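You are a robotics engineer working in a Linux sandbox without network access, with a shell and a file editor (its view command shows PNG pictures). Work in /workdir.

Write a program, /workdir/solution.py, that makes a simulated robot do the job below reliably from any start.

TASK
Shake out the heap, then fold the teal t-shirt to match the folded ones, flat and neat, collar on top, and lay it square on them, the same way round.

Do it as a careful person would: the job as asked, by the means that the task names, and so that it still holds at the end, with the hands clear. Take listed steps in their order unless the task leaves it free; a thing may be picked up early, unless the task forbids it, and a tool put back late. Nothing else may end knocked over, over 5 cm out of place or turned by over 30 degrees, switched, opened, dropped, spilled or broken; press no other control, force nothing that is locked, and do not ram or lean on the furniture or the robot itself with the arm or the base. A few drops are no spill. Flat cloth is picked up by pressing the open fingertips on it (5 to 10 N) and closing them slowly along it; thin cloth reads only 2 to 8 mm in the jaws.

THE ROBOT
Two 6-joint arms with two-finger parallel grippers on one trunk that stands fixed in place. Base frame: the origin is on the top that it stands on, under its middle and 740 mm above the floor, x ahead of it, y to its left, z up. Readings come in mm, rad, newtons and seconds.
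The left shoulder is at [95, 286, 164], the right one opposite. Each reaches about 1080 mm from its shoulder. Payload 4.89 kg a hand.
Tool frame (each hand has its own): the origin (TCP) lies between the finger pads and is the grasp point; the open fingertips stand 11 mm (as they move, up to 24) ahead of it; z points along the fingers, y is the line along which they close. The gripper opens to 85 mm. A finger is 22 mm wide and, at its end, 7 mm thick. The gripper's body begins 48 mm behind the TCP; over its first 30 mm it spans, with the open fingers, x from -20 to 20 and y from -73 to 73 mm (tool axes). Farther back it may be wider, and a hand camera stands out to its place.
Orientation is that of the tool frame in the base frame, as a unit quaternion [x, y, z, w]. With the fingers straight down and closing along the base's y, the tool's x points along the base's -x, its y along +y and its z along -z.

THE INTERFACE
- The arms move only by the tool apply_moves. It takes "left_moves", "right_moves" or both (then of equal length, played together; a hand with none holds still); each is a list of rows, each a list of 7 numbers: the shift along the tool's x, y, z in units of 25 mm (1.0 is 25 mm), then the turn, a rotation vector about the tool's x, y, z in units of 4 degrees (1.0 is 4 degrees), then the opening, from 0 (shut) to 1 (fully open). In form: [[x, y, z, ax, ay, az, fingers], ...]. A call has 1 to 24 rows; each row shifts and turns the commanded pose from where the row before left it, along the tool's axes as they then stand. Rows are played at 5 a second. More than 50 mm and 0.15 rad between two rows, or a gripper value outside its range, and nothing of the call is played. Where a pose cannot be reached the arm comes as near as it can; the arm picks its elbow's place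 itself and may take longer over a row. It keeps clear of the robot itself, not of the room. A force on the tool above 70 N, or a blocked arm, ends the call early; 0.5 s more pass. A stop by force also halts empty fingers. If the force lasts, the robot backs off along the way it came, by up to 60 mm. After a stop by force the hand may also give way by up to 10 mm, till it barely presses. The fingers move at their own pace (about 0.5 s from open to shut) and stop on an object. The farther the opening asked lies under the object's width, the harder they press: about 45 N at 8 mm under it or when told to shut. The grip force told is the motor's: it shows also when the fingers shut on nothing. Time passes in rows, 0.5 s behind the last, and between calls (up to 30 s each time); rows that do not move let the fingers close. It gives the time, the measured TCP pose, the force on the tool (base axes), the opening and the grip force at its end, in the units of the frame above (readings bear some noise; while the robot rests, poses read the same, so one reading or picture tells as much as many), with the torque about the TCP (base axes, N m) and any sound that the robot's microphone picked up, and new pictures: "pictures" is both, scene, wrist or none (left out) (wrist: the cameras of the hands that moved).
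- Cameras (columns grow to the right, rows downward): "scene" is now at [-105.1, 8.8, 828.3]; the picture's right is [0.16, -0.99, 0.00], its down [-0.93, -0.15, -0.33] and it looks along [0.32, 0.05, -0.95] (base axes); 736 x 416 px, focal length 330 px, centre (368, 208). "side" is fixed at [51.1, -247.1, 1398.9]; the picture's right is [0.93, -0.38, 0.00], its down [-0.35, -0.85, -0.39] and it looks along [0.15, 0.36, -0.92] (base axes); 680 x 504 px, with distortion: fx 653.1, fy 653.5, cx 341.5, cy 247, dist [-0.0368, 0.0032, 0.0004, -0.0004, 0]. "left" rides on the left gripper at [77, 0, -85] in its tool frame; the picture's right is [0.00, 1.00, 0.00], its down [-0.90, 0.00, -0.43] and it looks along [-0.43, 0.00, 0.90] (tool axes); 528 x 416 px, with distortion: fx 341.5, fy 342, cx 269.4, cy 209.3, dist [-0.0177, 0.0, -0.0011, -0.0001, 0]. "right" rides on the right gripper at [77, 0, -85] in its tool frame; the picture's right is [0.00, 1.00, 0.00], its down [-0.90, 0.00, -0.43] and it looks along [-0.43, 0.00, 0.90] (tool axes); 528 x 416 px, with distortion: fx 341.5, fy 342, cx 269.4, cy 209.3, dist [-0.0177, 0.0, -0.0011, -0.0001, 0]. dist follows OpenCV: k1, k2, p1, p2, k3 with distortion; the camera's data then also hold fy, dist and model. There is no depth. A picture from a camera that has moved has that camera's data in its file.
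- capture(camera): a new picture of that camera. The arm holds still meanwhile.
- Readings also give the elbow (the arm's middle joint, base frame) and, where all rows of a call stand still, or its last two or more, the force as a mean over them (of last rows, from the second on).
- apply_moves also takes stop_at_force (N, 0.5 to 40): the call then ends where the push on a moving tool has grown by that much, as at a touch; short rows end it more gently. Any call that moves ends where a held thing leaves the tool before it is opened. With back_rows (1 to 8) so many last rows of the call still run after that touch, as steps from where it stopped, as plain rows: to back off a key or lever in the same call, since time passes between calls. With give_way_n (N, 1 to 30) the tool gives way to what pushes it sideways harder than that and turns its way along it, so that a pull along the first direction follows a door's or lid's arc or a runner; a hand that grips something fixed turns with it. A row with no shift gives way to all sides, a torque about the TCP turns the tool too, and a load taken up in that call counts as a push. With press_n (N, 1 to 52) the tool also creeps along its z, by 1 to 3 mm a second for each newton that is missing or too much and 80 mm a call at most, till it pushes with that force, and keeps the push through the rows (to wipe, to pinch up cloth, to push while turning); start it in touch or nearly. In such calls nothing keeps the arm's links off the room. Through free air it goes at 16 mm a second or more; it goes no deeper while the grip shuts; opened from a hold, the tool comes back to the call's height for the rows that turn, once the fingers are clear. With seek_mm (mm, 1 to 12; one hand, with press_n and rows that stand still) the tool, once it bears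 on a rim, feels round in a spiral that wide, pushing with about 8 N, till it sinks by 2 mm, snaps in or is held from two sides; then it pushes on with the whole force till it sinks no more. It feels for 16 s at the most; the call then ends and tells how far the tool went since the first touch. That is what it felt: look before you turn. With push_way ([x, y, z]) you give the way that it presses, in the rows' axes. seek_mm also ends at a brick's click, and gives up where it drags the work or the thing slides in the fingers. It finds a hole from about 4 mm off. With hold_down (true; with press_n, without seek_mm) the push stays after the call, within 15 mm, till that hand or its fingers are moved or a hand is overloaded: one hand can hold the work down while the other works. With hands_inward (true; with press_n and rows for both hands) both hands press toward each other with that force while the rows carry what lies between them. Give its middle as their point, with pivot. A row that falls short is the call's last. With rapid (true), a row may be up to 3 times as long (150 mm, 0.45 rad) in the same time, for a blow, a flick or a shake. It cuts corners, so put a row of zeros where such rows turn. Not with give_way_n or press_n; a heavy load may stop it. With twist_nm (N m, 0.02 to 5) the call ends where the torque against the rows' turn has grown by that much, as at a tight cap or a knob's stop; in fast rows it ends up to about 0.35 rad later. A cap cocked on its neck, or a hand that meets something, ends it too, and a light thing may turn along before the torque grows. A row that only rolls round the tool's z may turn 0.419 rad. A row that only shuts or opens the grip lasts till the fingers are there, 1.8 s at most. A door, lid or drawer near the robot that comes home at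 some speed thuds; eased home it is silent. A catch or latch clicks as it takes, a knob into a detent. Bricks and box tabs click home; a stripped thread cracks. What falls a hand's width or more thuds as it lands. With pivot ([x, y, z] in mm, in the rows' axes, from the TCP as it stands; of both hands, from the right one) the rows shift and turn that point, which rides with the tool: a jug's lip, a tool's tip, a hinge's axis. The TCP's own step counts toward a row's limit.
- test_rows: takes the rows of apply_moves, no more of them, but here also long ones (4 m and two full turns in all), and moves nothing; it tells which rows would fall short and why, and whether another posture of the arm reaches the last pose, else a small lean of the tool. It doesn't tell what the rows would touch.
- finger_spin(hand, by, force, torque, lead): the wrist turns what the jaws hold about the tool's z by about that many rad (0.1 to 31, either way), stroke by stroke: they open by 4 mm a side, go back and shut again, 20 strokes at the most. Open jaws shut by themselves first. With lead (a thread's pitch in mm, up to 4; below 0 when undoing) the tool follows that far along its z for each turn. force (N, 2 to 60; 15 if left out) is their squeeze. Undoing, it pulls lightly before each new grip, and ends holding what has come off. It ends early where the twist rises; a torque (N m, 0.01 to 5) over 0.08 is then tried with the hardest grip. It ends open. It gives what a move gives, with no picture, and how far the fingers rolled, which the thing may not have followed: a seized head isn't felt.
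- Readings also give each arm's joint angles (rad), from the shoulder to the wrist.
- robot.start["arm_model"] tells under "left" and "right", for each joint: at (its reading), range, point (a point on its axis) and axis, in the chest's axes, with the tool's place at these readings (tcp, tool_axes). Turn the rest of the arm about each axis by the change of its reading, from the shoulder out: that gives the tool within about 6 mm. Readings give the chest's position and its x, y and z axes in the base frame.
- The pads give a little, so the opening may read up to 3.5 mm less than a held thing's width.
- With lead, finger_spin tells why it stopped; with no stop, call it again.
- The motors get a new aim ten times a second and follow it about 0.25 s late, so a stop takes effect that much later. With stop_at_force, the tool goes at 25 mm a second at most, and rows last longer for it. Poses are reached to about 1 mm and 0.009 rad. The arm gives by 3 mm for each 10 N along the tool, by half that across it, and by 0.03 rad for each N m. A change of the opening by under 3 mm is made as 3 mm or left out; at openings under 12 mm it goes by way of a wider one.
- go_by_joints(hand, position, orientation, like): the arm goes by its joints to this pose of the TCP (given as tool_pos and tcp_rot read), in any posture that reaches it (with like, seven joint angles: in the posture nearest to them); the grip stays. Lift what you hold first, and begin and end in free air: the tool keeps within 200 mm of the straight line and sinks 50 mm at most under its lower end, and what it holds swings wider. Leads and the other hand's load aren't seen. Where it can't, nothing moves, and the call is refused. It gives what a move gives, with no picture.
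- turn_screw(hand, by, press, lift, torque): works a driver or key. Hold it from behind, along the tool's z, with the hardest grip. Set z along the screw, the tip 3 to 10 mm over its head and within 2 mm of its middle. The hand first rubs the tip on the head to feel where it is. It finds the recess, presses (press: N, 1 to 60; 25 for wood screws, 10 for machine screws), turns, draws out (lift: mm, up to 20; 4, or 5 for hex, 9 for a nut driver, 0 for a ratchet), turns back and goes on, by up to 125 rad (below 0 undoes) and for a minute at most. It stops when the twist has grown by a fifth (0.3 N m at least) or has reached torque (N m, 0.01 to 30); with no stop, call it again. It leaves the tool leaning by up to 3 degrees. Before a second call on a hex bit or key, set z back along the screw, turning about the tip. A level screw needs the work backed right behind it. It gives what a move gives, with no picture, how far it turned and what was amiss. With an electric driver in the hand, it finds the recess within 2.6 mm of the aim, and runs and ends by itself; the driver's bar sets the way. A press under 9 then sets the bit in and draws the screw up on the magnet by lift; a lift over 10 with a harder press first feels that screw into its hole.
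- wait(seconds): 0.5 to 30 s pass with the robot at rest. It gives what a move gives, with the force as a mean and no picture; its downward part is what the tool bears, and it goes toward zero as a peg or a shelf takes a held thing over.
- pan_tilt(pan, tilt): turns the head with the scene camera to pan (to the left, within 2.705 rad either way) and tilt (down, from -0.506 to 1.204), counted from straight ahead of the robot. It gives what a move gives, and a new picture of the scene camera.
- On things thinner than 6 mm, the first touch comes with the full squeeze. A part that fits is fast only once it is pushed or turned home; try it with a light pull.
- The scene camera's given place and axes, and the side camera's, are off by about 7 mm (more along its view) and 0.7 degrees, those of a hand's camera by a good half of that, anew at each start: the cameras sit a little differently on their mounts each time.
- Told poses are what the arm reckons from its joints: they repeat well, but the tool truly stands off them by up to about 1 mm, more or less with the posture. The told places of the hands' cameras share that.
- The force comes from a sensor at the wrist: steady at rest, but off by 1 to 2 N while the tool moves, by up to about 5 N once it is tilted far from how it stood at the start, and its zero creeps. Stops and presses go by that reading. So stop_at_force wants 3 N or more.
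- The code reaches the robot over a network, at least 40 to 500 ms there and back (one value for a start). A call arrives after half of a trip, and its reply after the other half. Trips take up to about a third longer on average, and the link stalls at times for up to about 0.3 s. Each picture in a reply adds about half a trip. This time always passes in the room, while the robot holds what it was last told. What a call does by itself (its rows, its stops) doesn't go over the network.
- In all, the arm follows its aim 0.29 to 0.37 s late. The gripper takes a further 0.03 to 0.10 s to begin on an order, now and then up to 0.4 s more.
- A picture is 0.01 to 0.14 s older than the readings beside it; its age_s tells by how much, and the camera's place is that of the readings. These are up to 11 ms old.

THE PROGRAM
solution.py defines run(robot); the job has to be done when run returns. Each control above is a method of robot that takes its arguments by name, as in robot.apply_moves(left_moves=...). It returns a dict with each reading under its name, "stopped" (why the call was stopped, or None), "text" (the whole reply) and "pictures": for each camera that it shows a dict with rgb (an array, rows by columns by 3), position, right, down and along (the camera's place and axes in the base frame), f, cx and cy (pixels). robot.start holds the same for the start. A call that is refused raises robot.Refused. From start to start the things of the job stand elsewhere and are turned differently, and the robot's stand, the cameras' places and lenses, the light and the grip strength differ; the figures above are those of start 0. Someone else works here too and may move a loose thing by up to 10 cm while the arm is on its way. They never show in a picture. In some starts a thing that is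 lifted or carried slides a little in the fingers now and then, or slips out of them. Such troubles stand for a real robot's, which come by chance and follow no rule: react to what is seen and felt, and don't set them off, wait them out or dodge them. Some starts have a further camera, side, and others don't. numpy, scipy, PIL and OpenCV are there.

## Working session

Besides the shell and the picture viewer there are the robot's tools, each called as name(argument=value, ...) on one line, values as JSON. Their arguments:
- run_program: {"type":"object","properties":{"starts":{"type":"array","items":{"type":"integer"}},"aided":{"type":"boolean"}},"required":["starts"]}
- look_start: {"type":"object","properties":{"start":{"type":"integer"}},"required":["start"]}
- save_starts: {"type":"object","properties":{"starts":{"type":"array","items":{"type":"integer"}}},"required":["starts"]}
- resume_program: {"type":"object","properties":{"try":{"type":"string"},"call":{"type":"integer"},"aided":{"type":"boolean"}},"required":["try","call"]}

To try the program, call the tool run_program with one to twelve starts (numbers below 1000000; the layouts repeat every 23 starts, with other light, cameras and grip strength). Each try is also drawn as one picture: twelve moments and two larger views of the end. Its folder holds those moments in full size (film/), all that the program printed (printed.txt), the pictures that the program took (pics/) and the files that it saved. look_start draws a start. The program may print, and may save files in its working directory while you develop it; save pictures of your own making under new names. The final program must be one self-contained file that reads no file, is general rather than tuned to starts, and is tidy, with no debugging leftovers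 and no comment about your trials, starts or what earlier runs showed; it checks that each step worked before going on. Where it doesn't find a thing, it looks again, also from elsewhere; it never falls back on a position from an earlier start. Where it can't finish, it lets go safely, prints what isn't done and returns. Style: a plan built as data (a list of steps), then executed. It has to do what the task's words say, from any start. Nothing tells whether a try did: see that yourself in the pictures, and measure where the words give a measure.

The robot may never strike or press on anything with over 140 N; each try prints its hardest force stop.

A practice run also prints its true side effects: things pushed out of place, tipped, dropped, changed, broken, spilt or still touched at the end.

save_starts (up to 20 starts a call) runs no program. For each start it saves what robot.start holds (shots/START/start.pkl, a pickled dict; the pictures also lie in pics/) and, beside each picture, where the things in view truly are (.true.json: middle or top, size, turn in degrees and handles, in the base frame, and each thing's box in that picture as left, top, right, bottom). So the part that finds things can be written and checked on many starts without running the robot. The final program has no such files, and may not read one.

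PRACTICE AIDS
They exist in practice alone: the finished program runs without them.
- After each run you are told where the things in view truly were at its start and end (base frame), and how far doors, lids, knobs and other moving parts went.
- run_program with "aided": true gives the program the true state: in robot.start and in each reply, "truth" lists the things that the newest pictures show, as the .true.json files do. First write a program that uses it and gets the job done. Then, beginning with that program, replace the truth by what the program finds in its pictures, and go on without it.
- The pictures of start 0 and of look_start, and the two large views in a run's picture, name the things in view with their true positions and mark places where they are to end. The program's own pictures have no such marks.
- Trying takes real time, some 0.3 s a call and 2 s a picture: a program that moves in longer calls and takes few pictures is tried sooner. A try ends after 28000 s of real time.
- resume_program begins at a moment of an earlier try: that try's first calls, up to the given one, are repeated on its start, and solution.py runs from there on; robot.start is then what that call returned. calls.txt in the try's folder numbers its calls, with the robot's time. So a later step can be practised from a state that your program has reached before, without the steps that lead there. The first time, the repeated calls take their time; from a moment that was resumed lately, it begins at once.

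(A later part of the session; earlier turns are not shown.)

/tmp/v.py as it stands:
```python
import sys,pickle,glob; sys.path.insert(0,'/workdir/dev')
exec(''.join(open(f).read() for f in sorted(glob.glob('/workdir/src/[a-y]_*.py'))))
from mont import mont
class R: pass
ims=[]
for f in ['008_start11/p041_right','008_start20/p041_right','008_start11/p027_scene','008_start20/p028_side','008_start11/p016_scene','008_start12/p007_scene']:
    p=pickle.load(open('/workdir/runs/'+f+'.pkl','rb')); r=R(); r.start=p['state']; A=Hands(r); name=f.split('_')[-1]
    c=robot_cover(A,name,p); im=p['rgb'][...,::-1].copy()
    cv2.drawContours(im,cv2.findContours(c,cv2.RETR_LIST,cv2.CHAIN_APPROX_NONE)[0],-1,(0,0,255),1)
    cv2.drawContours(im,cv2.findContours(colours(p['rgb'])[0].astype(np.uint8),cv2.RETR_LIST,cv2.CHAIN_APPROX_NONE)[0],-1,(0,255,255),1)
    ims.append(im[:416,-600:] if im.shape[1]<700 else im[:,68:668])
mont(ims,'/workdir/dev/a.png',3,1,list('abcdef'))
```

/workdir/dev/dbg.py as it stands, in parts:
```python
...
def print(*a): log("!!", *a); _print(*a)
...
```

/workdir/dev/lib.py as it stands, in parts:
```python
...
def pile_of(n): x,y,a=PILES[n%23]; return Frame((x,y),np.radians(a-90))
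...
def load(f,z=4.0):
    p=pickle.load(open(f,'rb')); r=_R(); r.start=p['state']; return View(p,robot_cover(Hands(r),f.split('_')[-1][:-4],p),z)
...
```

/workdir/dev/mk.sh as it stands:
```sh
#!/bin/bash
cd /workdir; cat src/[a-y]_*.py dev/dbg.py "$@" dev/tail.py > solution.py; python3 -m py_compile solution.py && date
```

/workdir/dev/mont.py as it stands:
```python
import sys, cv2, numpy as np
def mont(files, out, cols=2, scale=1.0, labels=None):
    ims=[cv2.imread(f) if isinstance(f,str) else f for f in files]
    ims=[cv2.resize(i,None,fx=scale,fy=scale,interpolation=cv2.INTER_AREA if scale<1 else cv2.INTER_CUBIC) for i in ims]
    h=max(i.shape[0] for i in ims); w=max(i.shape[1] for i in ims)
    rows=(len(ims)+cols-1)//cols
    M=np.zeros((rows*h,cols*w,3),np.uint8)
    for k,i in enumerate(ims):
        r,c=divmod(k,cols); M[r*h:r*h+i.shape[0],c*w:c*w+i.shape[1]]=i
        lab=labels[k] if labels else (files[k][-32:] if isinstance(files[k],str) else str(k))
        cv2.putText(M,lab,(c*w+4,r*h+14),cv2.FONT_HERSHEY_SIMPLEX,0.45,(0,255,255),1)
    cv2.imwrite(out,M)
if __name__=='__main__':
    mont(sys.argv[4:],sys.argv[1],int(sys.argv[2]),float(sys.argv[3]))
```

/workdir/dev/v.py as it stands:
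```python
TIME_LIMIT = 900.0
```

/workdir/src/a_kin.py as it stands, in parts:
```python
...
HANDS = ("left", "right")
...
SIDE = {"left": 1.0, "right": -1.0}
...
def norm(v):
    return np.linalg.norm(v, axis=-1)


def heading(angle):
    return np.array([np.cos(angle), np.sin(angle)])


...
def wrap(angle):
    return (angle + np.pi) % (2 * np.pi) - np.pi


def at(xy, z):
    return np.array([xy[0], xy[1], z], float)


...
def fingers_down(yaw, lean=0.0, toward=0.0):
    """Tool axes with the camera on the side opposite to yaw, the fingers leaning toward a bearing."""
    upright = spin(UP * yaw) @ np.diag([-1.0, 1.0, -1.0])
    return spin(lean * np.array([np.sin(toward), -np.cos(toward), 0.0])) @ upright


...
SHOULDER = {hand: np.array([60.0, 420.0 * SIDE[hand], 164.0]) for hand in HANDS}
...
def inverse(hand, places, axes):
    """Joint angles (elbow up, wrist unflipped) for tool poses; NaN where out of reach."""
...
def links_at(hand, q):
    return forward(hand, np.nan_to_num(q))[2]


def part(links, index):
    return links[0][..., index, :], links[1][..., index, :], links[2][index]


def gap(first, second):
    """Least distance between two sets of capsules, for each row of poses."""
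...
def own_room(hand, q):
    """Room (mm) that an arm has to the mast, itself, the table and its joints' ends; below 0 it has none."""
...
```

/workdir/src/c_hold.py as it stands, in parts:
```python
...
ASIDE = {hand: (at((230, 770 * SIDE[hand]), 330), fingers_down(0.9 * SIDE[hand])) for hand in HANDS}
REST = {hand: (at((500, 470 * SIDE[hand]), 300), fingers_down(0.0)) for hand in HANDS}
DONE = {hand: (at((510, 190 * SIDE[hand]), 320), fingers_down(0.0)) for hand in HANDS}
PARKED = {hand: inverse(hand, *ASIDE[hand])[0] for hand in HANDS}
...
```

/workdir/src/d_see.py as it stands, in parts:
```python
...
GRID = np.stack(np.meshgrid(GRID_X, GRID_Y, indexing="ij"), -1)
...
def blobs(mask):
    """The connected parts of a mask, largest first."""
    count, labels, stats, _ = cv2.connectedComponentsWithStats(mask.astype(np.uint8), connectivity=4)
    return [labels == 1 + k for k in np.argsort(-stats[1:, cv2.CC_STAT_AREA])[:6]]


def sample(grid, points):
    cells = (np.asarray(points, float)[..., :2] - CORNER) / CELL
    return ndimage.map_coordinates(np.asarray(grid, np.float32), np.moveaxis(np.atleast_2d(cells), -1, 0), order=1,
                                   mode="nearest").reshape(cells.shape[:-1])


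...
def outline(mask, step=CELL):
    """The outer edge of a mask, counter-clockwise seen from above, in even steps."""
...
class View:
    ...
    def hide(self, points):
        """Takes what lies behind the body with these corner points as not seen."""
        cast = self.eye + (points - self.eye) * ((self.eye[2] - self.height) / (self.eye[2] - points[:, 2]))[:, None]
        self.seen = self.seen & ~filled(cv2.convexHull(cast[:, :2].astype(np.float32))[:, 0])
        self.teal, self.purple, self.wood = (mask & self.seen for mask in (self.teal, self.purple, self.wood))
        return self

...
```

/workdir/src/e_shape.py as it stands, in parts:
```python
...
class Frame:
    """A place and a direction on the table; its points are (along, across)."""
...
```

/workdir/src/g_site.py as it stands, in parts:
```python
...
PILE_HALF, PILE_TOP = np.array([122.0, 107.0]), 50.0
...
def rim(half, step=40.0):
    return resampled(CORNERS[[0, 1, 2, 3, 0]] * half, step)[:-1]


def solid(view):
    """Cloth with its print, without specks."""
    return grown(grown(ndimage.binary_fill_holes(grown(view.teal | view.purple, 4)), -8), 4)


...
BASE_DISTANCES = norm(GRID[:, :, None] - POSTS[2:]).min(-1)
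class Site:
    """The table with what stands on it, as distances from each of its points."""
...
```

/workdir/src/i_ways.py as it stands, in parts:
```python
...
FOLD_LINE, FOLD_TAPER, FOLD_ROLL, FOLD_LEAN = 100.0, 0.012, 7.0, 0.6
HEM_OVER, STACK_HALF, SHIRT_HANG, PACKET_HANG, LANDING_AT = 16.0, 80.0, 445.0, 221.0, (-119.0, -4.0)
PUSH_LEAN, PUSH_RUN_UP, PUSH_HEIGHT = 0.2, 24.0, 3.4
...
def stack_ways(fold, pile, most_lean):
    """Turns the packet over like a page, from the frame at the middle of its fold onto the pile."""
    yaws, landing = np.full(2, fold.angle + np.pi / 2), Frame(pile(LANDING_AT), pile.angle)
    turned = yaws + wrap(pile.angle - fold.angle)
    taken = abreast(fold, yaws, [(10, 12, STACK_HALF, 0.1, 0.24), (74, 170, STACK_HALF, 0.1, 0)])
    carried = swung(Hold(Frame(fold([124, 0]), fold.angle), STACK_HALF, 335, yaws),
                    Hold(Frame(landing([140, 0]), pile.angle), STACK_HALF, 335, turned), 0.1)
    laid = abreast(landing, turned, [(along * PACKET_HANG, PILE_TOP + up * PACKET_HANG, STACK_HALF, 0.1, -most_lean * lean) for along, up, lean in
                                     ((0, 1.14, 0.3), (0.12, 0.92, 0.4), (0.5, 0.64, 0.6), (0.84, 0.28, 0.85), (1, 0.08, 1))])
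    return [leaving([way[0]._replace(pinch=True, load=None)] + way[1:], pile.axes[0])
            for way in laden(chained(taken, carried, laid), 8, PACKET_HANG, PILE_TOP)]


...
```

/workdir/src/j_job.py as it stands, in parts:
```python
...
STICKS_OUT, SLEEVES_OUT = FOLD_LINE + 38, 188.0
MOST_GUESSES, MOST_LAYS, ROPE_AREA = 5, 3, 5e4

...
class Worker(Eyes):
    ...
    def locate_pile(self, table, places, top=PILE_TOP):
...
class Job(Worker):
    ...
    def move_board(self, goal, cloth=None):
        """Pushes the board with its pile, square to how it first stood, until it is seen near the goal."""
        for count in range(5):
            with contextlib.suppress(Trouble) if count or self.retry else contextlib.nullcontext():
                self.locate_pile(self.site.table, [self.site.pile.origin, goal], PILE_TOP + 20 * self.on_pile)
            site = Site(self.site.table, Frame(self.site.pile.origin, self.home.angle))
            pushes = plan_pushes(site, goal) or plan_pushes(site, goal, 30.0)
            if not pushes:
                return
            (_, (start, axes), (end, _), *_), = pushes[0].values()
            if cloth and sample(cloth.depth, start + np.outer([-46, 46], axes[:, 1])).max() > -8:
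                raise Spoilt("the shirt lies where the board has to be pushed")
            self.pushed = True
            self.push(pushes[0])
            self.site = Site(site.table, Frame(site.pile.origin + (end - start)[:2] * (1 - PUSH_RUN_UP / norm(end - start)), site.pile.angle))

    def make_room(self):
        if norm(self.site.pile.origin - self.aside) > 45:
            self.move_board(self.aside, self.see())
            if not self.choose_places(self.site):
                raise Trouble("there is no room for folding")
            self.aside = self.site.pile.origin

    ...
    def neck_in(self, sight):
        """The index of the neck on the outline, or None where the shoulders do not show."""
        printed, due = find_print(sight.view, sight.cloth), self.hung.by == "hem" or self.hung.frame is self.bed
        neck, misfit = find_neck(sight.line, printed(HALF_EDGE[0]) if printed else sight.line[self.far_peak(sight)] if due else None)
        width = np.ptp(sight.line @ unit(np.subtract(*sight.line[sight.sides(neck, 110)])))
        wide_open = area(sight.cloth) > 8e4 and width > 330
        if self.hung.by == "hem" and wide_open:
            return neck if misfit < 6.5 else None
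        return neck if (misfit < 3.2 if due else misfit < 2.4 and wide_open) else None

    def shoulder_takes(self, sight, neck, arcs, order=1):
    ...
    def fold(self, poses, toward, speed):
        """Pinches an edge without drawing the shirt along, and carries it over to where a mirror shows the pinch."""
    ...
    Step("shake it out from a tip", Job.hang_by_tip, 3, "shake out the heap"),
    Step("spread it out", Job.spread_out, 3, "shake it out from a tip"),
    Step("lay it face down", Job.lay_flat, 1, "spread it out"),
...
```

```bash
cd /workdir && export OMP_NUM_THREADS=1; python3 - <<'E'
p='src/j_job.py'; s=open(p).read()
def rep(a,b):
    global s
    assert s.count(a)==1,a
    s=s.replace(a,b)
rep("""        if self.hung.by == "hem" and wide_open:
            return neck if misfit < 6.5 else None
        return neck if (misfit < 3.2 if due else misfit < 2.4 and wide_open) else None
""","""        fits = misfit < (6.5 if wide_open and self.hung.by == "hem" else 3.2) if due else misfit < 2.4 and wide_open
        return neck if fits else None
""")
rep("MOST_GUESSES, MOST_LAYS, ROPE_AREA = 5, 3, 5e4","MOST_GUESSES, MOST_LAYS, ROPE_AREA = 5, 2, 5e4")
rep("""    def make_room(self):
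        if norm""","""    def make_room(self):
        with contextlib.suppress(Trouble):
            self.locate_pile(self.site.table, [self.site.pile.origin])
        if norm""")
rep('''Job.spread_out, 3, "shake it out from a tip")''','''Job.spread_out, 3, "push the pile aside if room is short")''')
rep("""            with contextlib.suppress(Trouble) if count or self.retry else contextlib.nullcontext():
                self.locate_pile(self.site.table, [self.site.pile.origin, goal], PILE_TOP + 20 * self.on_pile)
""","""            with contextlib.suppress(Trouble) if count or self.retry else contextlib.nullcontext():
                self.locate_pile(self.site.table, [self.site.pile.origin, goal], PILE_TOP + 20 * self.on_pile)
""")
open(p,'w').write(s)
p='src/i_ways.py'; s=open(p).read()
rep("HEM_OVER, STACK_HALF, SHIRT_HANG, PACKET_HANG, LANDING_AT = 16.0, 80.0, 445.0, 221.0, (-119.0, -4.0)",
    "HEM_OVER, STACK_HALF, SHIRT_HANG, PACKET_HANG = 16.0, 80.0, 445.0, 221.0\nLANDING = Frame((-119.0, -6.0), 0.025)")
rep("""Frame(pile(LANDING_AT), pile.angle)
    turned = yaws + wrap(pile.angle - fold.angle)""","""Frame(pile(LANDING.origin), pile.angle + LANDING.angle)
    turned = yaws + wrap(landing.angle - fold.angle)""")
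rep("Frame(landing([140, 0]), pile.angle)","Frame(landing([140, 0]), landing.angle)")
open(p,'w').write(s)
E
echo "TIME_LIMIT = 1000.0" > dev/v.py; dev/mk.sh dev/v.py; (UP=1 timeout 500 python3 dev/mock.py 22 > /tmp/o1.txt 2>&1 &); UP=0 timeout 500 python3 dev/mock.py 11 17 5; sleep 15; cat /tmp/o1.txt; cat /tmp/o0.txt; grep -E "^!!|neatness|fit_box|choose" /tmp/mock/m_start{11,17,22,5}/log.txt | cut -c1-150 | head -50
```

```text
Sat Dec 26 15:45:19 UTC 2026
== 11 clock 161 cpu 25
== 17 clock 188 cpu 74
== 5 clock 164 cpu 50
== 22 clock 166 cpu 162
 0 bed [264.  58.] -55 t69 | 0 0 h5 s2 | 0 0 h4 s2 | 3 3 h5 s2 | 0 3 h4 s3
 2 bed [276.  70.] -45 t92 | 0 0 h4 s2 | 0 1 h4 s2 | 6 3 h6 s2 | 0 4 h7 s2
 3 bed [270.  58.] -55 t72 | 0 0 h5 s2 | 0 0 h6 s2 | 3 3 h5 s2 | 3 3 h5 s2
 4 bed [330. -98.] -14 t18 | 0 0 h2 s3 | 0 0 h2 s3 | 0 0 h2 s3 | 0 0 h3 s3
 8 bed [264.  46.] -55 t66 | 0 0 h4 s1 | 0 0 h4 s1 | 3 3 h3 s1 | 0 2 h3 s2
/tmp/mock/m_start11/log.txt:     choose_lane (array([330.,  -2.]), -5)
/tmp/mock/m_start11/log.txt:     choose_bed (array([348., -26.]), -5)
/tmp/mock/m_start11/log.txt:     choose_trail (array([330., -62.]), 75)
/tmp/mock/m_start11/log.txt:     fit_box [343. -31.] -3 size [460. 213.] out 9 in -9
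/tmp/mock/m_start11/log.txt:     fit_box [469. -39.] -3 size [227. 208.] out 2 in -2
/tmp/mock/m_start11/log.txt:#87 t=160.1 real=25 cpu=26  travel<look<neatness<check_stack | l [399, 387, 485] F[0.0, 0.0, 0.0] w85.0 | r [500, -470, 27
/tmp/mock/m_start11/log.txt:#88 t=160.1 real=25 cpu=26 left look<neatness<check_stack
/tmp/mock/m_start11/log.txt:     fit_box [390. 395.] 8 size [234. 207.] out 1 in -2
/tmp/mock/m_start11/log.txt:     neatness [-99.2, 4.45, -0.03, -3.21, 1.24]
/tmp/mock/m_start17/log.txt:     choose_lane (array([294., 106.]), 30)
/tmp/mock/m_start17/log.txt:     choose_bed (array([294.,  76.]), -45)
/tmp/mock/m_start17/log.txt:     choose_trail (array([162.,   4.]), 95)
/tmp/mock/m_start17/log.txt:     choose_lane (array([294., 106.]), 30)
/tmp/mock/m_start17/log.txt:     choose_bed (array([294.,  76.]), -45)
/tmp/mock/m_start17/log.txt:     choose_trail (array([300.,  28.]), 70)
/tmp/mock/m_start17/log.txt:     fit_box [292.  75.] -43 size [460. 212.] out 9 in -9
/tmp/mock/m_start17/log.txt:     fit_box [383. -10.] -43 size [228. 209.] out 1 in -2
/tmp/mock/m_start17/log.txt:#96 t=172.8 real=74 cpu=99  travel<look<neatness<check_stack | l [588, 316, 528] F[0.0, 0.0, 0.0] w85.0 | r [500, -470, 27
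/tmp/mock/m_start17/log.txt:#97 t=172.8 real=74 cpu=99 left look<neatness<check_stack
/tmp/mock/m_start17/log.txt:     fit_box [609. 349.] 315 size [234. 207.] out 1 in -2
/tmp/mock/m_start17/log.txt:     neatness [-96.79, -0.31, 0.01, -2.44, 1.12]
/tmp/mock/m_start22/log.txt:     choose_lane (array([354.,  58.]), 5)
/tmp/mock/m_start22/log.txt:     choose_bed (array([300., 178.]), 240)
/tmp/mock/m_start22/log.txt:     choose_trail (array([414.,  22.]), -70)
/tmp/mock/m_start22/log.txt:     fit_box [309. 180.] 242 size [462. 211.] out 9 in -9
/tmp/mock/m_start22/log.txt:     fit_box [249.  70.] 242 size [228. 205.] out 1 in -2
/tmp/mock/m_start22/log.txt:#90 t=163.2 real=164 cpu=163  travel<look<neatness<check_stack | l [500, 470, 278] F[0.0, 0.0, 0.0] w85.0 | r [71, -188, 5
/tmp/mock/m_start22/log.txt:#91 t=163.2 real=164 cpu=163 right look<neatness<check_stack
/tmp/mock/m_start22/log.txt:     fit_box [ 179. -212.] 172 size [237. 208.] out 1 in -2
/tmp/mock/m_start22/log.txt:     neatness [-94.35, -2.5, 0.03, -0.51, 1.23]
/tmp/mock/m_start5/log.txt:     choose_lane (array([264., -92.]), -20)
/tmp/mock/m_start5/log.txt:     choose_bed (array([ 288., -170.]), -20)
/tmp/mock/m_start5/log.txt:     choose_trail (array([426., -26.]), 85)
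/tmp/mock/m_start5/log.txt:     fit_box [ 284. -173.] -18 size [460. 214.] out 9 in -10
/tmp/mock/m_start5/log.txt:     fit_box [ 403. -213.] -18 size [227. 209.] out 1 in -3
/tmp/mock/m_start5/log.txt:#87 t=161.5 real=50 cpu=150  travel<look<neatness<check_stack | l [176, 129, 530] F[0.0, 0.0, 0.0] w85.0 | r [500, -470, 27
/tmp/mock/m_start5/log.txt:#88 t=161.5 real=50 cpu=150 left look<neatness<check_stack
/tmp/mock/m_start5/log.txt:     fit_box [194. 212.] -3 size [236. 208.] out 1 in -3
/tmp/mock/m_start5/log.txt:     neatness [-96.58, -3.3, -0.0, 0.88, 1.48]
```

```bash
cd /workdir && export OMP_NUM_THREADS=1; (timeout 420 python3 /tmp/q57.py 9 7 10 15 17 19 2 > /tmp/o1.txt 2>&1 &); timeout 420 python3 /tmp/q57.py 22 6 1 5 13 18 0 3 8| cut -c1-175; cut -c1-175 /tmp/o1.txt
```

```text
22 aside [0. 0.] lane [348.  64.] 5 bed [300. 190.] 239 t0 | lay 0 0 0 wide 0 hem 0L 0 0L 0 retake 0 0 bedhem 0 bedwide 1 folds 0[[118, 249], [-230, 162]] 0[[117, 249], [-230,
 6 aside [0. 0.] lane [372.  46.] 0 bed [330. 142.] 250 t0 | lay 0 0 0 wide 0 hem 0L 0 0L 0 retake 0 0 bedhem 0 bedwide 2 folds 7[[131, 234], [-209, 162]] 0[[118, 248], [-230,
 1 aside [0. 0.] lane [228. -80.] -20 bed [ 252. -194.] -29 t0 | lay 0 0 0 wide 1 hem 0 0L 0 0L retake X X bedhem 0 bedwide X folds 4[[72, 221], [-230, 162]] 0[[117, 248], [-2
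 5 aside [0. 0.] lane [ 264. -110.] -20 bed [ 288. -170.] -20 t0 | lay 0 0 0 wide 1 hem 0 0L 0 0L retake 0 X bedhem 0 bedwide 0 folds 0[[119, 248], [-230, 161]] 0[[118, 248], 
13 aside [0. 0.] lane [288. -50.] -5 bed [ 276. -164.] -25 t0 | lay 0 0 0 wide 1 hem 0 0L 0 0L retake X X bedhem 0 bedwide X folds 0[[118, 247], [-230, 162]] 0[[119, 249], [-2
18 aside [0. 0.] lane [300. -20.] 0 bed [ 276. -164.] -25 t0 | lay 0 0 0 wide 1 hem 0 0L 0 0L retake X X bedhem 0 bedwide 0 folds 0[[118, 247], [-230, 162]] 0[[119, 249], [-23
 0 aside [0. 0.] lane [264.  88.] 25 bed [264.  58.] -55 t0 | lay 0 0 0 wide 1 hem 0 0L 0 0L retake 0 0 bedhem 0L bedwide 0 folds 0[[119, 248], [-229, 162]] 3[[118, 248], [-20
 3 aside [  0. 120.] lane [246. 118.] 29 bed [270.  58.] -55 t0 | lay 0 0 0 wide 1 hem 0 0L 0 0L retake 0 0 bedhem 0L bedwide 0 folds 0[[119, 248], [-229, 162]] 3[[118, 248], 
 8 aside [0. 0.] lane [186.  34.] 10 bed [264.  46.] -55 t0 | lay 0 0 0 wide 1 hem 0 0L 0 0L retake 0 0 bedhem X bedwide 0 folds 0[[119, 248], [-229, 162]] 0[[118, 248], [-229
 9 aside [0. 0.] lane [174.  76.] 25 bed [264.  52.] -55 t90 | lay 0 0 0 wide 1 hem 0 0L 0 0L retake 0 0 bedhem X bedwide 0 folds 0[[119, 248], [-229, 162]] 0[[133, 232], [-22
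```

run_program(starts=[185,186,189,190,191,192,194,199,201,202,203,206], aided=true)

```text
start 185: the program ran to its end; ended at 476 s after 180 calls; force stops 0; side effects: none; picture: runs/027_start185/film.png
truly, at the start (base frame, mm): teal t-shirt middle [210.0, -130.0, 30.0], its own corners (two of the hem, then the upper outer ends) [[132.0, -111.0, 2.0], [200.0, -159.0, 5.0], [201.0, -216.0, 1.0], [152.0, -42.0, 1.0]], the middle of its top edge [310.0, -151.0, 9.0], 18% lying open; folded teal t-shirt middle [312.0, 255.0, 40.0], turned 102.0 degrees; folded teal t-shirt middle [301.0, 242.0, 19.0], turned 99.0 degrees; shirt display board middle [307.0, 251.0, 5.0], turned 101.0 degrees
truly, at the end (base frame, mm): teal t-shirt middle [322.0, 253.0, 64.0], its own corners (two of the hem, then the upper outer ends) [[254.0, 158.0, 52.0], [200.0, 343.0, 44.0], [276.0, 271.0, 65.0], [291.0, 218.0, 56.0]], the middle of its top edge [196.0, 244.0, 52.0], 31% lying open; folded teal t-shirt middle [312.0, 255.0, 40.0], turned 102.0 degrees; folded teal t-shirt middle [301.0, 242.0, 19.0], turned 99.0 degrees; shirt display board middle [307.0, 251.0, 5.0], turned 101.0 degrees
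spread it out: the cloth is not in the fingers
spread it out: the shirt is still tangled

start 186: the program ran to its end; ended at 703 s after 250 calls; force stops 0; side effects: none; picture: runs/027_start186/film.png
truly, at the start (base frame, mm): teal t-shirt middle [210.0, 12.0, 30.0], its own corners (two of the hem, then the upper outer ends) [[155.0, 72.0, 2.0], [185.0, -6.0, 5.0], [154.0, -53.0, 1.0], [211.0, 117.0, 1.0]], the middle of its top edge [280.0, -62.0, 9.0], 17% lying open; folded teal t-shirt middle [428.0, 330.0, 40.0], turned 32.0 degrees; folded teal t-shirt middle [423.0, 339.0, 19.0], turned 29.0 degrees; shirt display board middle [423.0, 334.0, 5.0], turned 31.0 degrees
truly, at the end (base frame, mm): teal t-shirt middle [416.0, 319.0, 65.0], its own corners (two of the hem, then the upper outer ends) [[291.0, 373.0, 53.0], [409.0, 442.0, 52.0], [454.0, 343.0, 69.0], [377.0, 340.0, 61.0]], the middle of its top edge [355.0, 421.0, 52.0], 28% lying open; folded teal t-shirt middle [427.0, 333.0, 40.0], turned 32.0 degrees; folded teal t-shirt middle [422.0, 342.0, 19.0], turned 30.0 degrees; shirt display board middle [422.0, 336.0, 5.0], turned 31.0 degrees
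check that it lies flat: the shirt does not lie flat and face down
check that it lies flat: the shirt does not lie flat and face down
lay it face down: the cloth is not in the fingers
push the pile back: the board is not back in its place
push the pile back: the board is not back in its place

start 189: the program ran to its end; ended at 650 s after 254 calls; force stops 0; side effects: fair tee is still touched; picture: runs/027_start189/film.png
truly, at the start (base frame, mm): teal t-shirt middle [189.0, -55.0, 30.0], its own corners (two of the hem, then the upper outer ends) [[114.0, -27.0, 2.0], [175.0, -82.0, 5.0], [169.0, -139.0, 1.0], [143.0, 39.0, 1.0]], the middle of its top edge [285.0, -89.0, 9.0], 18% lying open; folded teal t-shirt middle [193.0, 215.0, 40.0], turned 87.0 degrees
truly, at the end (base frame, mm): teal t-shirt middle [194.0, 210.0, 63.0], its own corners (two of the hem, then the upper outer ends) [[96.0, 133.0, 54.0], [139.0, 312.0, 62.0], [150.0, 286.0, 64.0], [160.0, 158.0, 60.0]], the middle of its top edge [61.0, 204.0, 39.0], 32% lying open; folded teal t-shirt middle [193.0, 215.0, 40.0], turned 87.0 degrees; folded teal t-shirt middle [184.0, 215.0, 19.0], turned 85.0 degrees
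spread it out: the shirt is still tangled
check that it lies flat: the shirt does not lie flat and face down
check that it lies flat: the shirt does not lie flat and face down

start 190: the program ran to its end; ended at 341 s after 125 calls; force stops 0; side effects: fair tee is still touched; picture: runs/027_start190/film.png
truly, at the start (base frame, mm): teal t-shirt middle [233.0, 190.0, 30.0], its own corners (two of the hem, then the upper outer ends) [[313.0, 179.0, 2.0], [241.0, 220.0, 5.0], [235.0, 277.0, 1.0], [299.0, 109.0, 1.0]], the middle of its top edge [132.0, 203.0, 9.0], 18% lying open
truly, at the end (base frame, mm): teal t-shirt middle [157.0, -217.0, 64.0], its own corners (two of the hem, then the upper outer ends) [[258.0, -136.0, 58.0], [233.0, -277.0, 61.0], [211.0, -233.0, 58.0], [207.0, -196.0, 70.0]], the middle of its top edge [270.0, -235.0, 54.0], 30% lying open; folded teal t-shirt middle [168.0, -214.0, 40.0], turned -101.0 degrees; folded teal t-shirt middle [177.0, -218.0, 19.0], turned -104.0 degrees
check that it lies flat: the shirt does not lie flat and face down

start 191: the program ran to its end; ended at 680 s after 221 calls; force stops 0; side effects: none; picture: runs/027_start191/film.png
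truly, at the start (base frame, mm): teal t-shirt middle [181.0, -24.0, 30.0], its own corners (two of the hem, then the upper outer ends) [[143.0, 47.0, 2.0], [152.0, -36.0, 5.0], [110.0, -74.0, 1.0], [209.0, 77.0, 1.0]], the middle of its top edge [230.0, -114.0, 9.0], 18% lying open; folded teal t-shirt middle [459.0, 195.0, 40.0], turned 27.0 degrees; folded teal t-shirt middle [452.0, 201.0, 19.0], turned 24.0 degrees; shirt display board middle [454.0, 198.0, 5.0], turned 26.0 degrees
truly, at the end (base frame, mm): teal t-shirt middle [463.0, 190.0, 66.0], its own corners (two of the hem, then the upper outer ends) [[346.0, 243.0, 63.0], [463.0, 290.0, 58.0], [450.0, 234.0, 58.0], [418.0, 207.0, 64.0]], the middle of its top edge [417.0, 309.0, 49.0], 30% lying open; folded teal t-shirt middle [463.0, 195.0, 40.0], turned 26.0 degrees; folded teal t-shirt middle [455.0, 201.0, 19.0], turned 24.0 degrees; shirt display board middle [458.0, 199.0, 5.0], turned 25.0 degrees
check that it lies flat: the shirt does not lie flat and face down
check that it lies flat: the shirt does not lie flat and face down

start 192: the program ran to its end; ended at 481 s after 161 calls; force stops 0; side effects: none; picture: runs/027_start192/film.png
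truly, at the start (base frame, mm): teal t-shirt middle [170.0, 12.0, 30.0], its own corners (two of the hem, then the upper outer ends) [[159.0, 92.0, 2.0], [139.0, 11.0, 5.0], [87.0, -10.0, 1.0], [231.0, 98.0, 1.0]], the middle of its top edge [186.0, -88.0, 9.0], 18% lying open; folded teal t-shirt middle [516.0, 323.0, 40.0], turned 38.0 degrees; folded teal t-shirt middle [511.0, 332.0, 19.0], turned 35.0 degrees; shirt display board middle [510.0, 325.0, 5.0], turned 37.0 degrees
truly, at the end (base frame, mm): teal t-shirt middle [519.0, 308.0, 64.0], its own corners (two of the hem, then the upper outer ends) [[389.0, 332.0, 57.0], [511.0, 412.0, 58.0], [540.0, 352.0, 58.0], [480.0, 328.0, 55.0]], the middle of its top edge [449.0, 418.0, 52.0], 30% lying open; folded teal t-shirt middle [516.0, 323.0, 40.0], turned 38.0 degrees; folded teal t-shirt middle [511.0, 332.0, 19.0], turned 35.0 degrees; shirt display board middle [510.0, 325.0, 5.0], turned 37.0 degrees
check that it lies flat: the shirt does not lie flat and face down
check that it lies flat: the shirt does not lie flat and face down

start 194: the program ran to its end; ended at 431 s after 149 calls; force stops 0; side effects: none; picture: runs/027_start194/film.png
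truly, at the start (base frame, mm): teal t-shirt middle [150.0, -33.0, 30.0], its own corners (two of the hem, then the upper outer ends) [[101.0, 30.0, 2.0], [124.0, -49.0, 5.0], [89.0, -94.0, 1.0], [160.0, 71.0, 1.0]], the middle of its top edge [214.0, -112.0, 9.0], 18% lying open; folded teal t-shirt middle [334.0, 252.0, 40.0], turned 72.0 degrees; folded teal t-shirt middle [323.0, 251.0, 19.0], turned 70.0 degrees; shirt display board middle [328.0, 251.0, 5.0], turned 71.0 degrees
truly, at the end (base frame, mm): teal t-shirt middle [343.0, 263.0, 62.0], its own corners (two of the hem, then the upper outer ends) [[198.0, 199.0, 46.0], [274.0, 394.0, 30.0], [319.0, 290.0, 62.0], [303.0, 253.0, 55.0]], the middle of its top edge [222.0, 295.0, 52.0], 31% lying open; folded teal t-shirt middle [334.0, 259.0, 40.0], turned 73.0 degrees; folded teal t-shirt middle [323.0, 258.0, 19.0], turned 71.0 degrees; shirt display board middle [328.0, 259.0, 5.0], turned 72.0 degrees

start 199: the program ran to its end; ended at 1035 s after 390 calls; force stops 0; side effects: none; picture: runs/027_start199/film.png
truly, at the start (base frame, mm): teal t-shirt middle [162.0, -21.0, 30.0], its own corners (two of the hem, then the upper outer ends) [[142.0, 57.0, 2.0], [131.0, -25.0, 5.0], [81.0, -52.0, 1.0], [213.0, 70.0, 1.0]], the middle of its top edge [188.0, -120.0, 9.0], 18% lying open; folded teal t-shirt middle [435.0, 225.0, 40.0], turned 52.0 degrees; folded teal t-shirt middle [419.0, 227.0, 19.0], turned 50.0 degrees; shirt display board middle [429.0, 227.0, 5.0], turned 51.0 degrees
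truly, at the end (base frame, mm): teal t-shirt middle [222.0, 56.0, 18.0], its own corners (two of the hem, then the upper outer ends) [[276.0, 163.0, 10.0], [108.0, 209.0, 32.0], [303.0, 136.0, 7.0], [221.0, -55.0, 39.0]], the middle of its top edge [262.0, -62.0, 7.0], 30% lying open; folded teal t-shirt middle [439.0, 232.0, 40.0], turned 51.0 degrees; folded teal t-shirt middle [423.0, 234.0, 19.0], turned 49.0 degrees; shirt display board middle [433.0, 233.0, 5.0], turned 50.0 degrees
spread it out: the shirt is still tangled
spread it out: the shirt is still tangled
spread it out: the cloth is not in the fingers
check that it lies flat: the shirt does not lie flat and face down
spread it out: the shirt is still tangled
spread it out: the shirt is still tangled
spread it out: the shirt is still tangled
spread it out: the time is up
Not done: spread it out; lay it face down; check that it lies flat; fold the right side in; fold the left side in; fold it in half; lay it on the pile; check it on the pile; push the pile back

start 201: the program ran to its end; ended at 447 s after 155 calls; force stops 0; side effects: none; picture: runs/027_start201/film.png
truly, at the start (base frame, mm): teal t-shirt middle [235.0, 21.0, 30.0], its own corners (two of the hem, then the upper outer ends) [[203.0, 94.0, 2.0], [205.0, 12.0, 5.0], [160.0, -23.0, 1.0], [271.0, 119.0, 1.0]], the middle of its top edge [276.0, -73.0, 9.0], 18% lying open; folded teal t-shirt middle [433.0, 185.0, 40.0], turned 43.0 degrees; folded teal t-shirt middle [425.0, 190.0, 19.0], turned 40.0 degrees; shirt display board middle [427.0, 187.0, 5.0], turned 42.0 degrees
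truly, at the end (base frame, mm): teal t-shirt middle [445.0, 181.0, 64.0], its own corners (two of the hem, then the upper outer ends) [[315.0, 204.0, 60.0], [416.0, 273.0, 60.0], [457.0, 230.0, 59.0], [417.0, 184.0, 62.0]], the middle of its top edge [360.0, 275.0, 52.0], 29% lying open; folded teal t-shirt middle [434.0, 192.0, 40.0], turned 43.0 degrees; folded teal t-shirt middle [426.0, 197.0, 19.0], turned 41.0 degrees; shirt display board middle [428.0, 194.0, 5.0], turned 42.0 degrees

start 202: the program ran to its end; ended at 444 s after 173 calls; force stops 1, the hardest at 70 N; side effects: none; picture: runs/027_start202/film.png
truly, at the start (base frame, mm): teal t-shirt middle [238.0, -11.0, 30.0], its own corners (two of the hem, then the upper outer ends) [[172.0, 35.0, 2.0], [217.0, -34.0, 5.0], [197.0, -87.0, 1.0], [217.0, 92.0, 1.0]], the middle of its top edge [322.0, -69.0, 9.0], 18% lying open; folded teal t-shirt middle [310.0, 472.0, 40.0], turned 111.0 degrees; folded teal t-shirt middle [301.0, 461.0, 19.0], turned 108.0 degrees; shirt display board middle [306.0, 468.0, 5.0], turned 110.0 degrees
truly, at the end (base frame, mm): teal t-shirt middle [321.0, 484.0, 64.0], its own corners (two of the hem, then the upper outer ends) [[238.0, 386.0, 58.0], [180.0, 559.0, 41.0], [286.0, 501.0, 64.0], [290.0, 465.0, 56.0]], the middle of its top edge [213.0, 435.0, 52.0], 28% lying open; folded teal t-shirt middle [310.0, 472.0, 40.0], turned 111.0 degrees

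start 203: the program ran to its end; ended at 1030 s after 354 calls; force stops 0; side effects: none; picture: runs/027_start203/film.png
truly, at the start (base frame, mm): teal t-shirt middle [159.0, 102.0, 30.0], its own corners (two of the hem, then the upper outer ends) [[112.0, 167.0, 2.0], [132.0, 87.0, 5.0], [95.0, 43.0, 1.0], [173.0, 206.0, 1.0]], the middle of its top edge [219.0, 20.0, 9.0], 18% lying open; folded teal t-shirt middle [483.0, 198.0, 40.0], turned 49.0 degrees; folded teal t-shirt middle [470.0, 201.0, 19.0], turned 46.0 degrees; shirt display board middle [477.0, 200.0, 5.0], turned 48.0 degrees
truly, at the end (base frame, mm): teal t-shirt middle [290.0, 67.0, 8.0], its own corners (two of the hem, then the upper outer ends) [[103.0, 200.0, 23.0], [257.0, 346.0, 2.0], [456.0, 60.0, 11.0], [307.0, -44.0, 25.0]], the middle of its top edge [412.0, -96.0, 3.0], 64% lying open; folded teal t-shirt middle [488.0, 199.0, 40.0], turned 49.0 degrees; folded teal t-shirt middle [475.0, 202.0, 19.0], turned 46.0 degrees; shirt display board middle [482.0, 201.0, 5.0], turned 48.0 degrees
fold the left side in: an arm fell short
check it on the pile: the shirt does not lie neatly on the pile
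check it on the pile: the shirt does not lie neatly on the pile
Not done: fold the left side in; fold it in half; lay it on the pile; check it on the pile; push the pile back

start 206: the program ran to its end; ended at 1026 s after 401 calls; force stops 0; side effects: none; picture: runs/027_start206/film.png
truly, at the start (base frame, mm): teal t-shirt middle [234.0, 189.0, 30.0], its own corners (two of the hem, then the upper outer ends) [[315.0, 184.0, 2.0], [240.0, 219.0, 5.0], [229.0, 275.0, 1.0], [306.0, 112.0, 1.0]], the middle of its top edge [133.0, 193.0, 9.0], 18% lying open; folded teal t-shirt middle [182.0, -212.0, 40.0], turned -98.0 degrees; folded teal t-shirt middle [191.0, -216.0, 19.0], turned -101.0 degrees
truly, at the end (base frame, mm): teal t-shirt middle [368.0, 56.0, 10.0], its own corners (two of the hem, then the upper outer ends) [[256.0, 188.0, 23.0], [278.0, -82.0, 29.0], [432.0, -141.0, 1.0], [414.0, 191.0, 1.0]], the middle of its top edge [560.0, 82.0, 2.0], 61% lying open; folded teal t-shirt middle [182.0, -212.0, 40.0], turned -98.0 degrees; folded teal t-shirt middle [191.0, -216.0, 19.0], turned -101.0 degrees
spread it out: the shirt is still tangled
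check that it lies flat: the shirt does not lie flat and face down
check that it lies flat: the shirt does not lie flat and face down
check that it lies flat: the shirt does not lie flat and face down
check that it lies flat: the shirt does not lie flat and face down
check that it lies flat: the shirt does not lie flat and face down
check that it lies flat: the shirt does not lie flat and face down
check that it lies flat: the shirt does not lie flat and face down
check that it lies flat: the shirt does not lie flat and face down
check that it lies flat: the shirt does not lie flat and face down
check that it lies flat: the shirt does not lie flat and face down
check that it lies flat: the shirt does not lie flat and face down
check that it lies flat: the shirt does not lie flat and face down
Not done: lay it face down; check that it lies flat; fold the right side in; fold the left side in; fold it in half; lay it on the pile; check it on the pile; push the pile back
```

```bash
cd /workdir; ls runs/027_start189/film; python3 -c "
import cv2,numpy as np
a=[cv2.imread(f'runs/027_start{n}/film.png')[600:] for n in (189,190)]
cv2.imwrite('dev/a.png',np.vstack(a))"; tail -4 runs/027_start189/log.txt | cut -c1-200; tail -4 runs/027_start190/log.txt | cut -c1-200
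```

```text
00_0s.png
01_54s.png
02_83s.png
03_113s.png
04_146s.png
05_188s.png
06_223s.png
07_287s.png
08_356s.png
09_441s.png
10_549s.png
11_650s.png
     truth [[96.0, 133.0, 54.0], [139.0, 312.0, 62.0], [150.0, 286.0, 64.0], [160.0, 158.0, 60.0]] neck [61.0, 204.0, 39.0] open 0.32 top 88.0
     fit_box [177. 214.] 355 size [245. 236.] out 8 in -16
     neatness [-120.29, -8.78, 0.01, 13.67, 7.59]
#254 t=650.2 real=3721 cpu=93  travel | l [509, 190, 297] F[0.5, -0.6, 0.0] w84.8 | r [510, -190, 297] F[-0.2, -0.2, 0.6] w85.3
     truth [[258.0, -136.0, 58.0], [233.0, -277.0, 61.0], [211.0, -233.0, 58.0], [207.0, -196.0, 70.0]] neck [270.0, -235.0, 54.0] open 0.3 top 85.0
     fit_box [ 166. -222.] 170 size [234. 226.] out 12 in -11
     neatness [-125.08, 12.57, -0.0, 16.27, 12.14]
#125 t=340.9 real=2604 cpu=173  travel | l [509, 191, 298] F[-0.1, 0.5, 0.3] w85.1 | r [509, -192, 297] F[0.1, -0.2, -0.3] w85.1
```

View /workdir/dev/a.png

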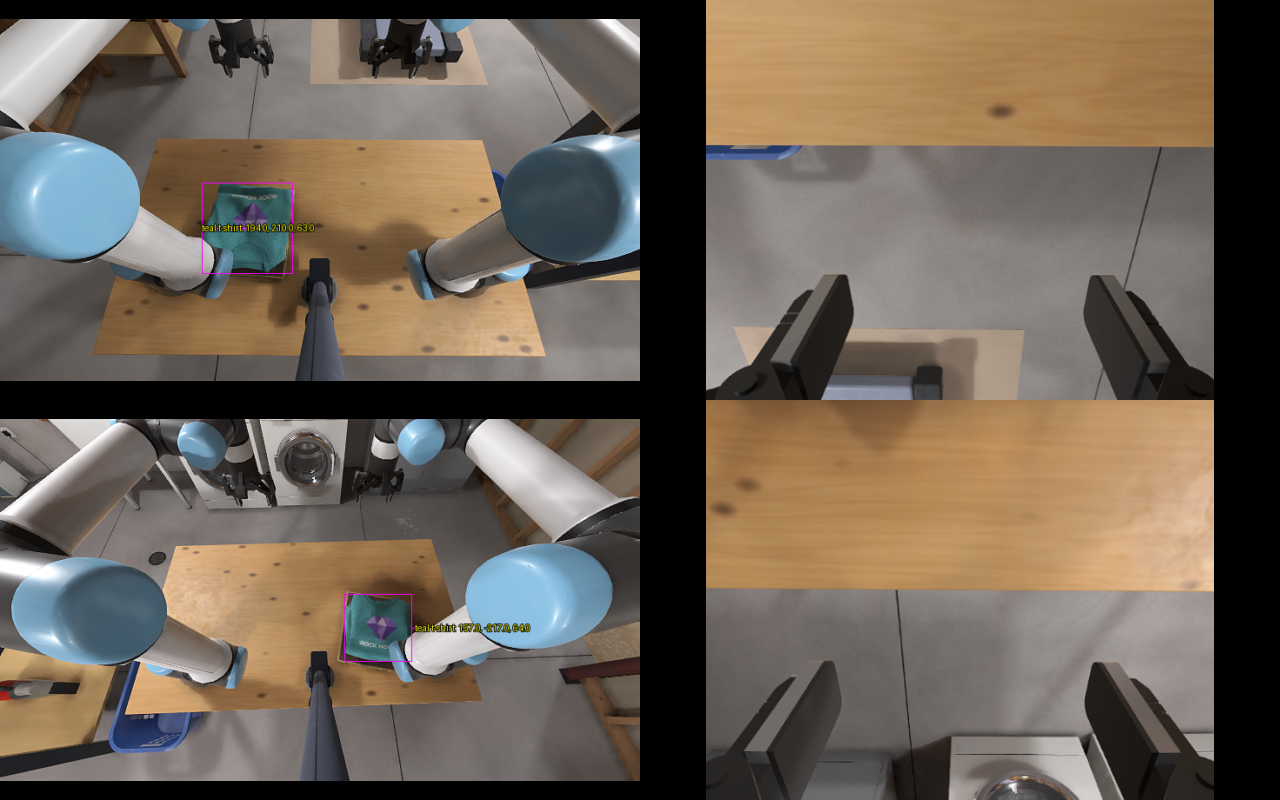

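```bash
cd /workdir && export OMP_NUM_THREADS=1; cat > /tmp/q76.py <<'E'
exec(open('/workdir/dev/lib.py').read())
def body(pile,z=85):
    P=np.array([at(p,z) for p in pile(rim(PILE_HALF+8,15))]+[at(pile.origin,z)]); return (P,P,np.zeros(len(P)))
for n in range(23):
    pile=pile_of(n); B=body(pile); out='%2d'%n
    for name,poses in(('DONE',DONE),('ASIDE',ASIDE),('REST',REST)):
        out+=' %s %.0f'%(name,min(gap(part(links_at(h,inverse(h,*poses[h])),slice(1,11)),B)[0] for h in HANDS))
    h='left' if pile.origin[1]>0 else 'right'; out+=' base %.0f |'%gap(part(links_at(h,PARKED[h]),slice(0,1)),B)[0]
    for a in range(-70,111,20):
        a=np.radians(a)*SIDE[h]; q=inverse(h,at(SHOULDER[h][:2]+430*heading(a),330),fingers_down(a))
        out+=' %.0f'%gap(part(links_at(h,q),slice(1,11)),B)[0]+('!' if own_room(h,q)[0]<15 else '')
    print(out)
# unfinished endings: gap of the seen cloth
for d in sorted(glob.glob('runs/02[367]_*')):
    fs=sorted(glob.glob(d+'/p[0-9]*.pkl')); p=pickle.load(open(fs[-1],'rb'))
    if 'see' not in p['names']: continue
    v=load(fs[-1]); m=blobs(solid(v.hide(Site(GRID[...,0]*0+100,Frame(p['pile'][:2],p['pile'][2])).pile_box)))[0]; L=outline(m,10); P=np.c_[L,np.full(len(L),20.)]; B=(P,P,np.zeros(len(P)))
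    print(d[-12:],'links %.0f'%min(gap(part(links_at(h,inverse(h,*DONE[h])),slice(1,11)),B)[0] for h in HANDS),'base %.0f'%sample(BASE_DISTANCES-70,L).min(),'mast %.0f'%(norm(L).min()-42))
E
python3 /tmp/q76.py
```

```text
 0 DONE 194 ASIDE 129 REST 174 base 255 | 271 263 207 210 206 179 142 129 144 181
 1 DONE 80 ASIDE 33 REST 32 base 63 | 91 90 80 57 27 17 19 39 71 87
 2 DONE 163 ASIDE 39 REST 124 base 143 | 163 163 163 150 116 72 42 41 70 114
 3 DONE 171 ASIDE 53 REST 112 base 153 | 173 173 171 146 103 63 45 58 96 141
 4 DONE 63 ASIDE 17 REST 22 base 29 | 63 63 63 42 19 17 17 18 29 45
 5 DONE 22 ASIDE 47 REST 17 base 17 | 46 34 22 17 17 17 24 53 54 54
 6 DONE 17 ASIDE 40 REST 17 base 40 | 42 21 17 17 17 17 22 47 72 72
 7 DONE 200 ASIDE 127 REST 137 base 223 | 239 208 206 172 129 103 104 134 180 224
 8 DONE 196 ASIDE 107 REST 174 base 230 | 246 246 205 207 179 135 109 110 138 183
 9 DONE 196 ASIDE 154 REST 177 base 268 | 283 244 204 212 176 146 142 158 190 233
10 DONE 122 ASIDE 25 REST 52 base 115 | 137 137 122 79 47 29 24 27 51 92
11 DONE 148 ASIDE 31 REST 110 base 126 | 148 148 148 147 101 64 40 30 30 47
12 DONE 101 ASIDE 17 REST 35 base 79 | 104 104 102 60 31 18 17 17 20 44
13 DONE 137 ASIDE 24 REST 63 base 115 | 137 137 137 94 57 34 25 25 34 64
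14 DONE 70 ASIDE 17 REST 27 base 52 | 82 82 71 46 23 17 17 17 18 32
15 DONE 193 ASIDE 115 REST 115 base 218 | 234 210 194 146 109 95 100 120 155 200
16 DONE 113 ASIDE 17 REST 73 base 88 | 113 113 113 107 65 34 20 18 25 55
17 DONE 196 ASIDE 138 REST 119 base 228 | 245 205 196 149 114 105 117 144 184 232
18 DONE 83 ASIDE 17 REST 77 base 54 | 83 83 83 83 68 33 18 17 17 17
19 DONE 196 ASIDE 165 REST 162 base 267 | 279 212 209 194 155 139 147 170 208 255
20 DONE 105 ASIDE 17 REST 88 base 79 | 105 105 105 102 80 42 21 17 32 63
21 DONE 98 ASIDE 18 REST 45 base 83 | 108 108 98 72 38 18 17 18 26 51
22 DONE 17 ASIDE 45 REST 17 base 40 | 46 26 17 17 17 17 24 52 72 72
023_start139 links 106 base 130 mast 34
023_start143 links 87 base 98 mast 45
023_start144 links 259 base 336 mast 247
023_start152 links 174 base 185 mast 144
023_start160 links 186 base 183 mast 186
026_start162 links 96 base 86 mast 17
026_start166 links 107 base 131 mast 69
026_start167 links 155 base 105 mast 64
026_start179 links 129 base 189 mast 37
026_start183 links 104 base 108 mast 99
027_start206 links 184 base 209 mast 169
```

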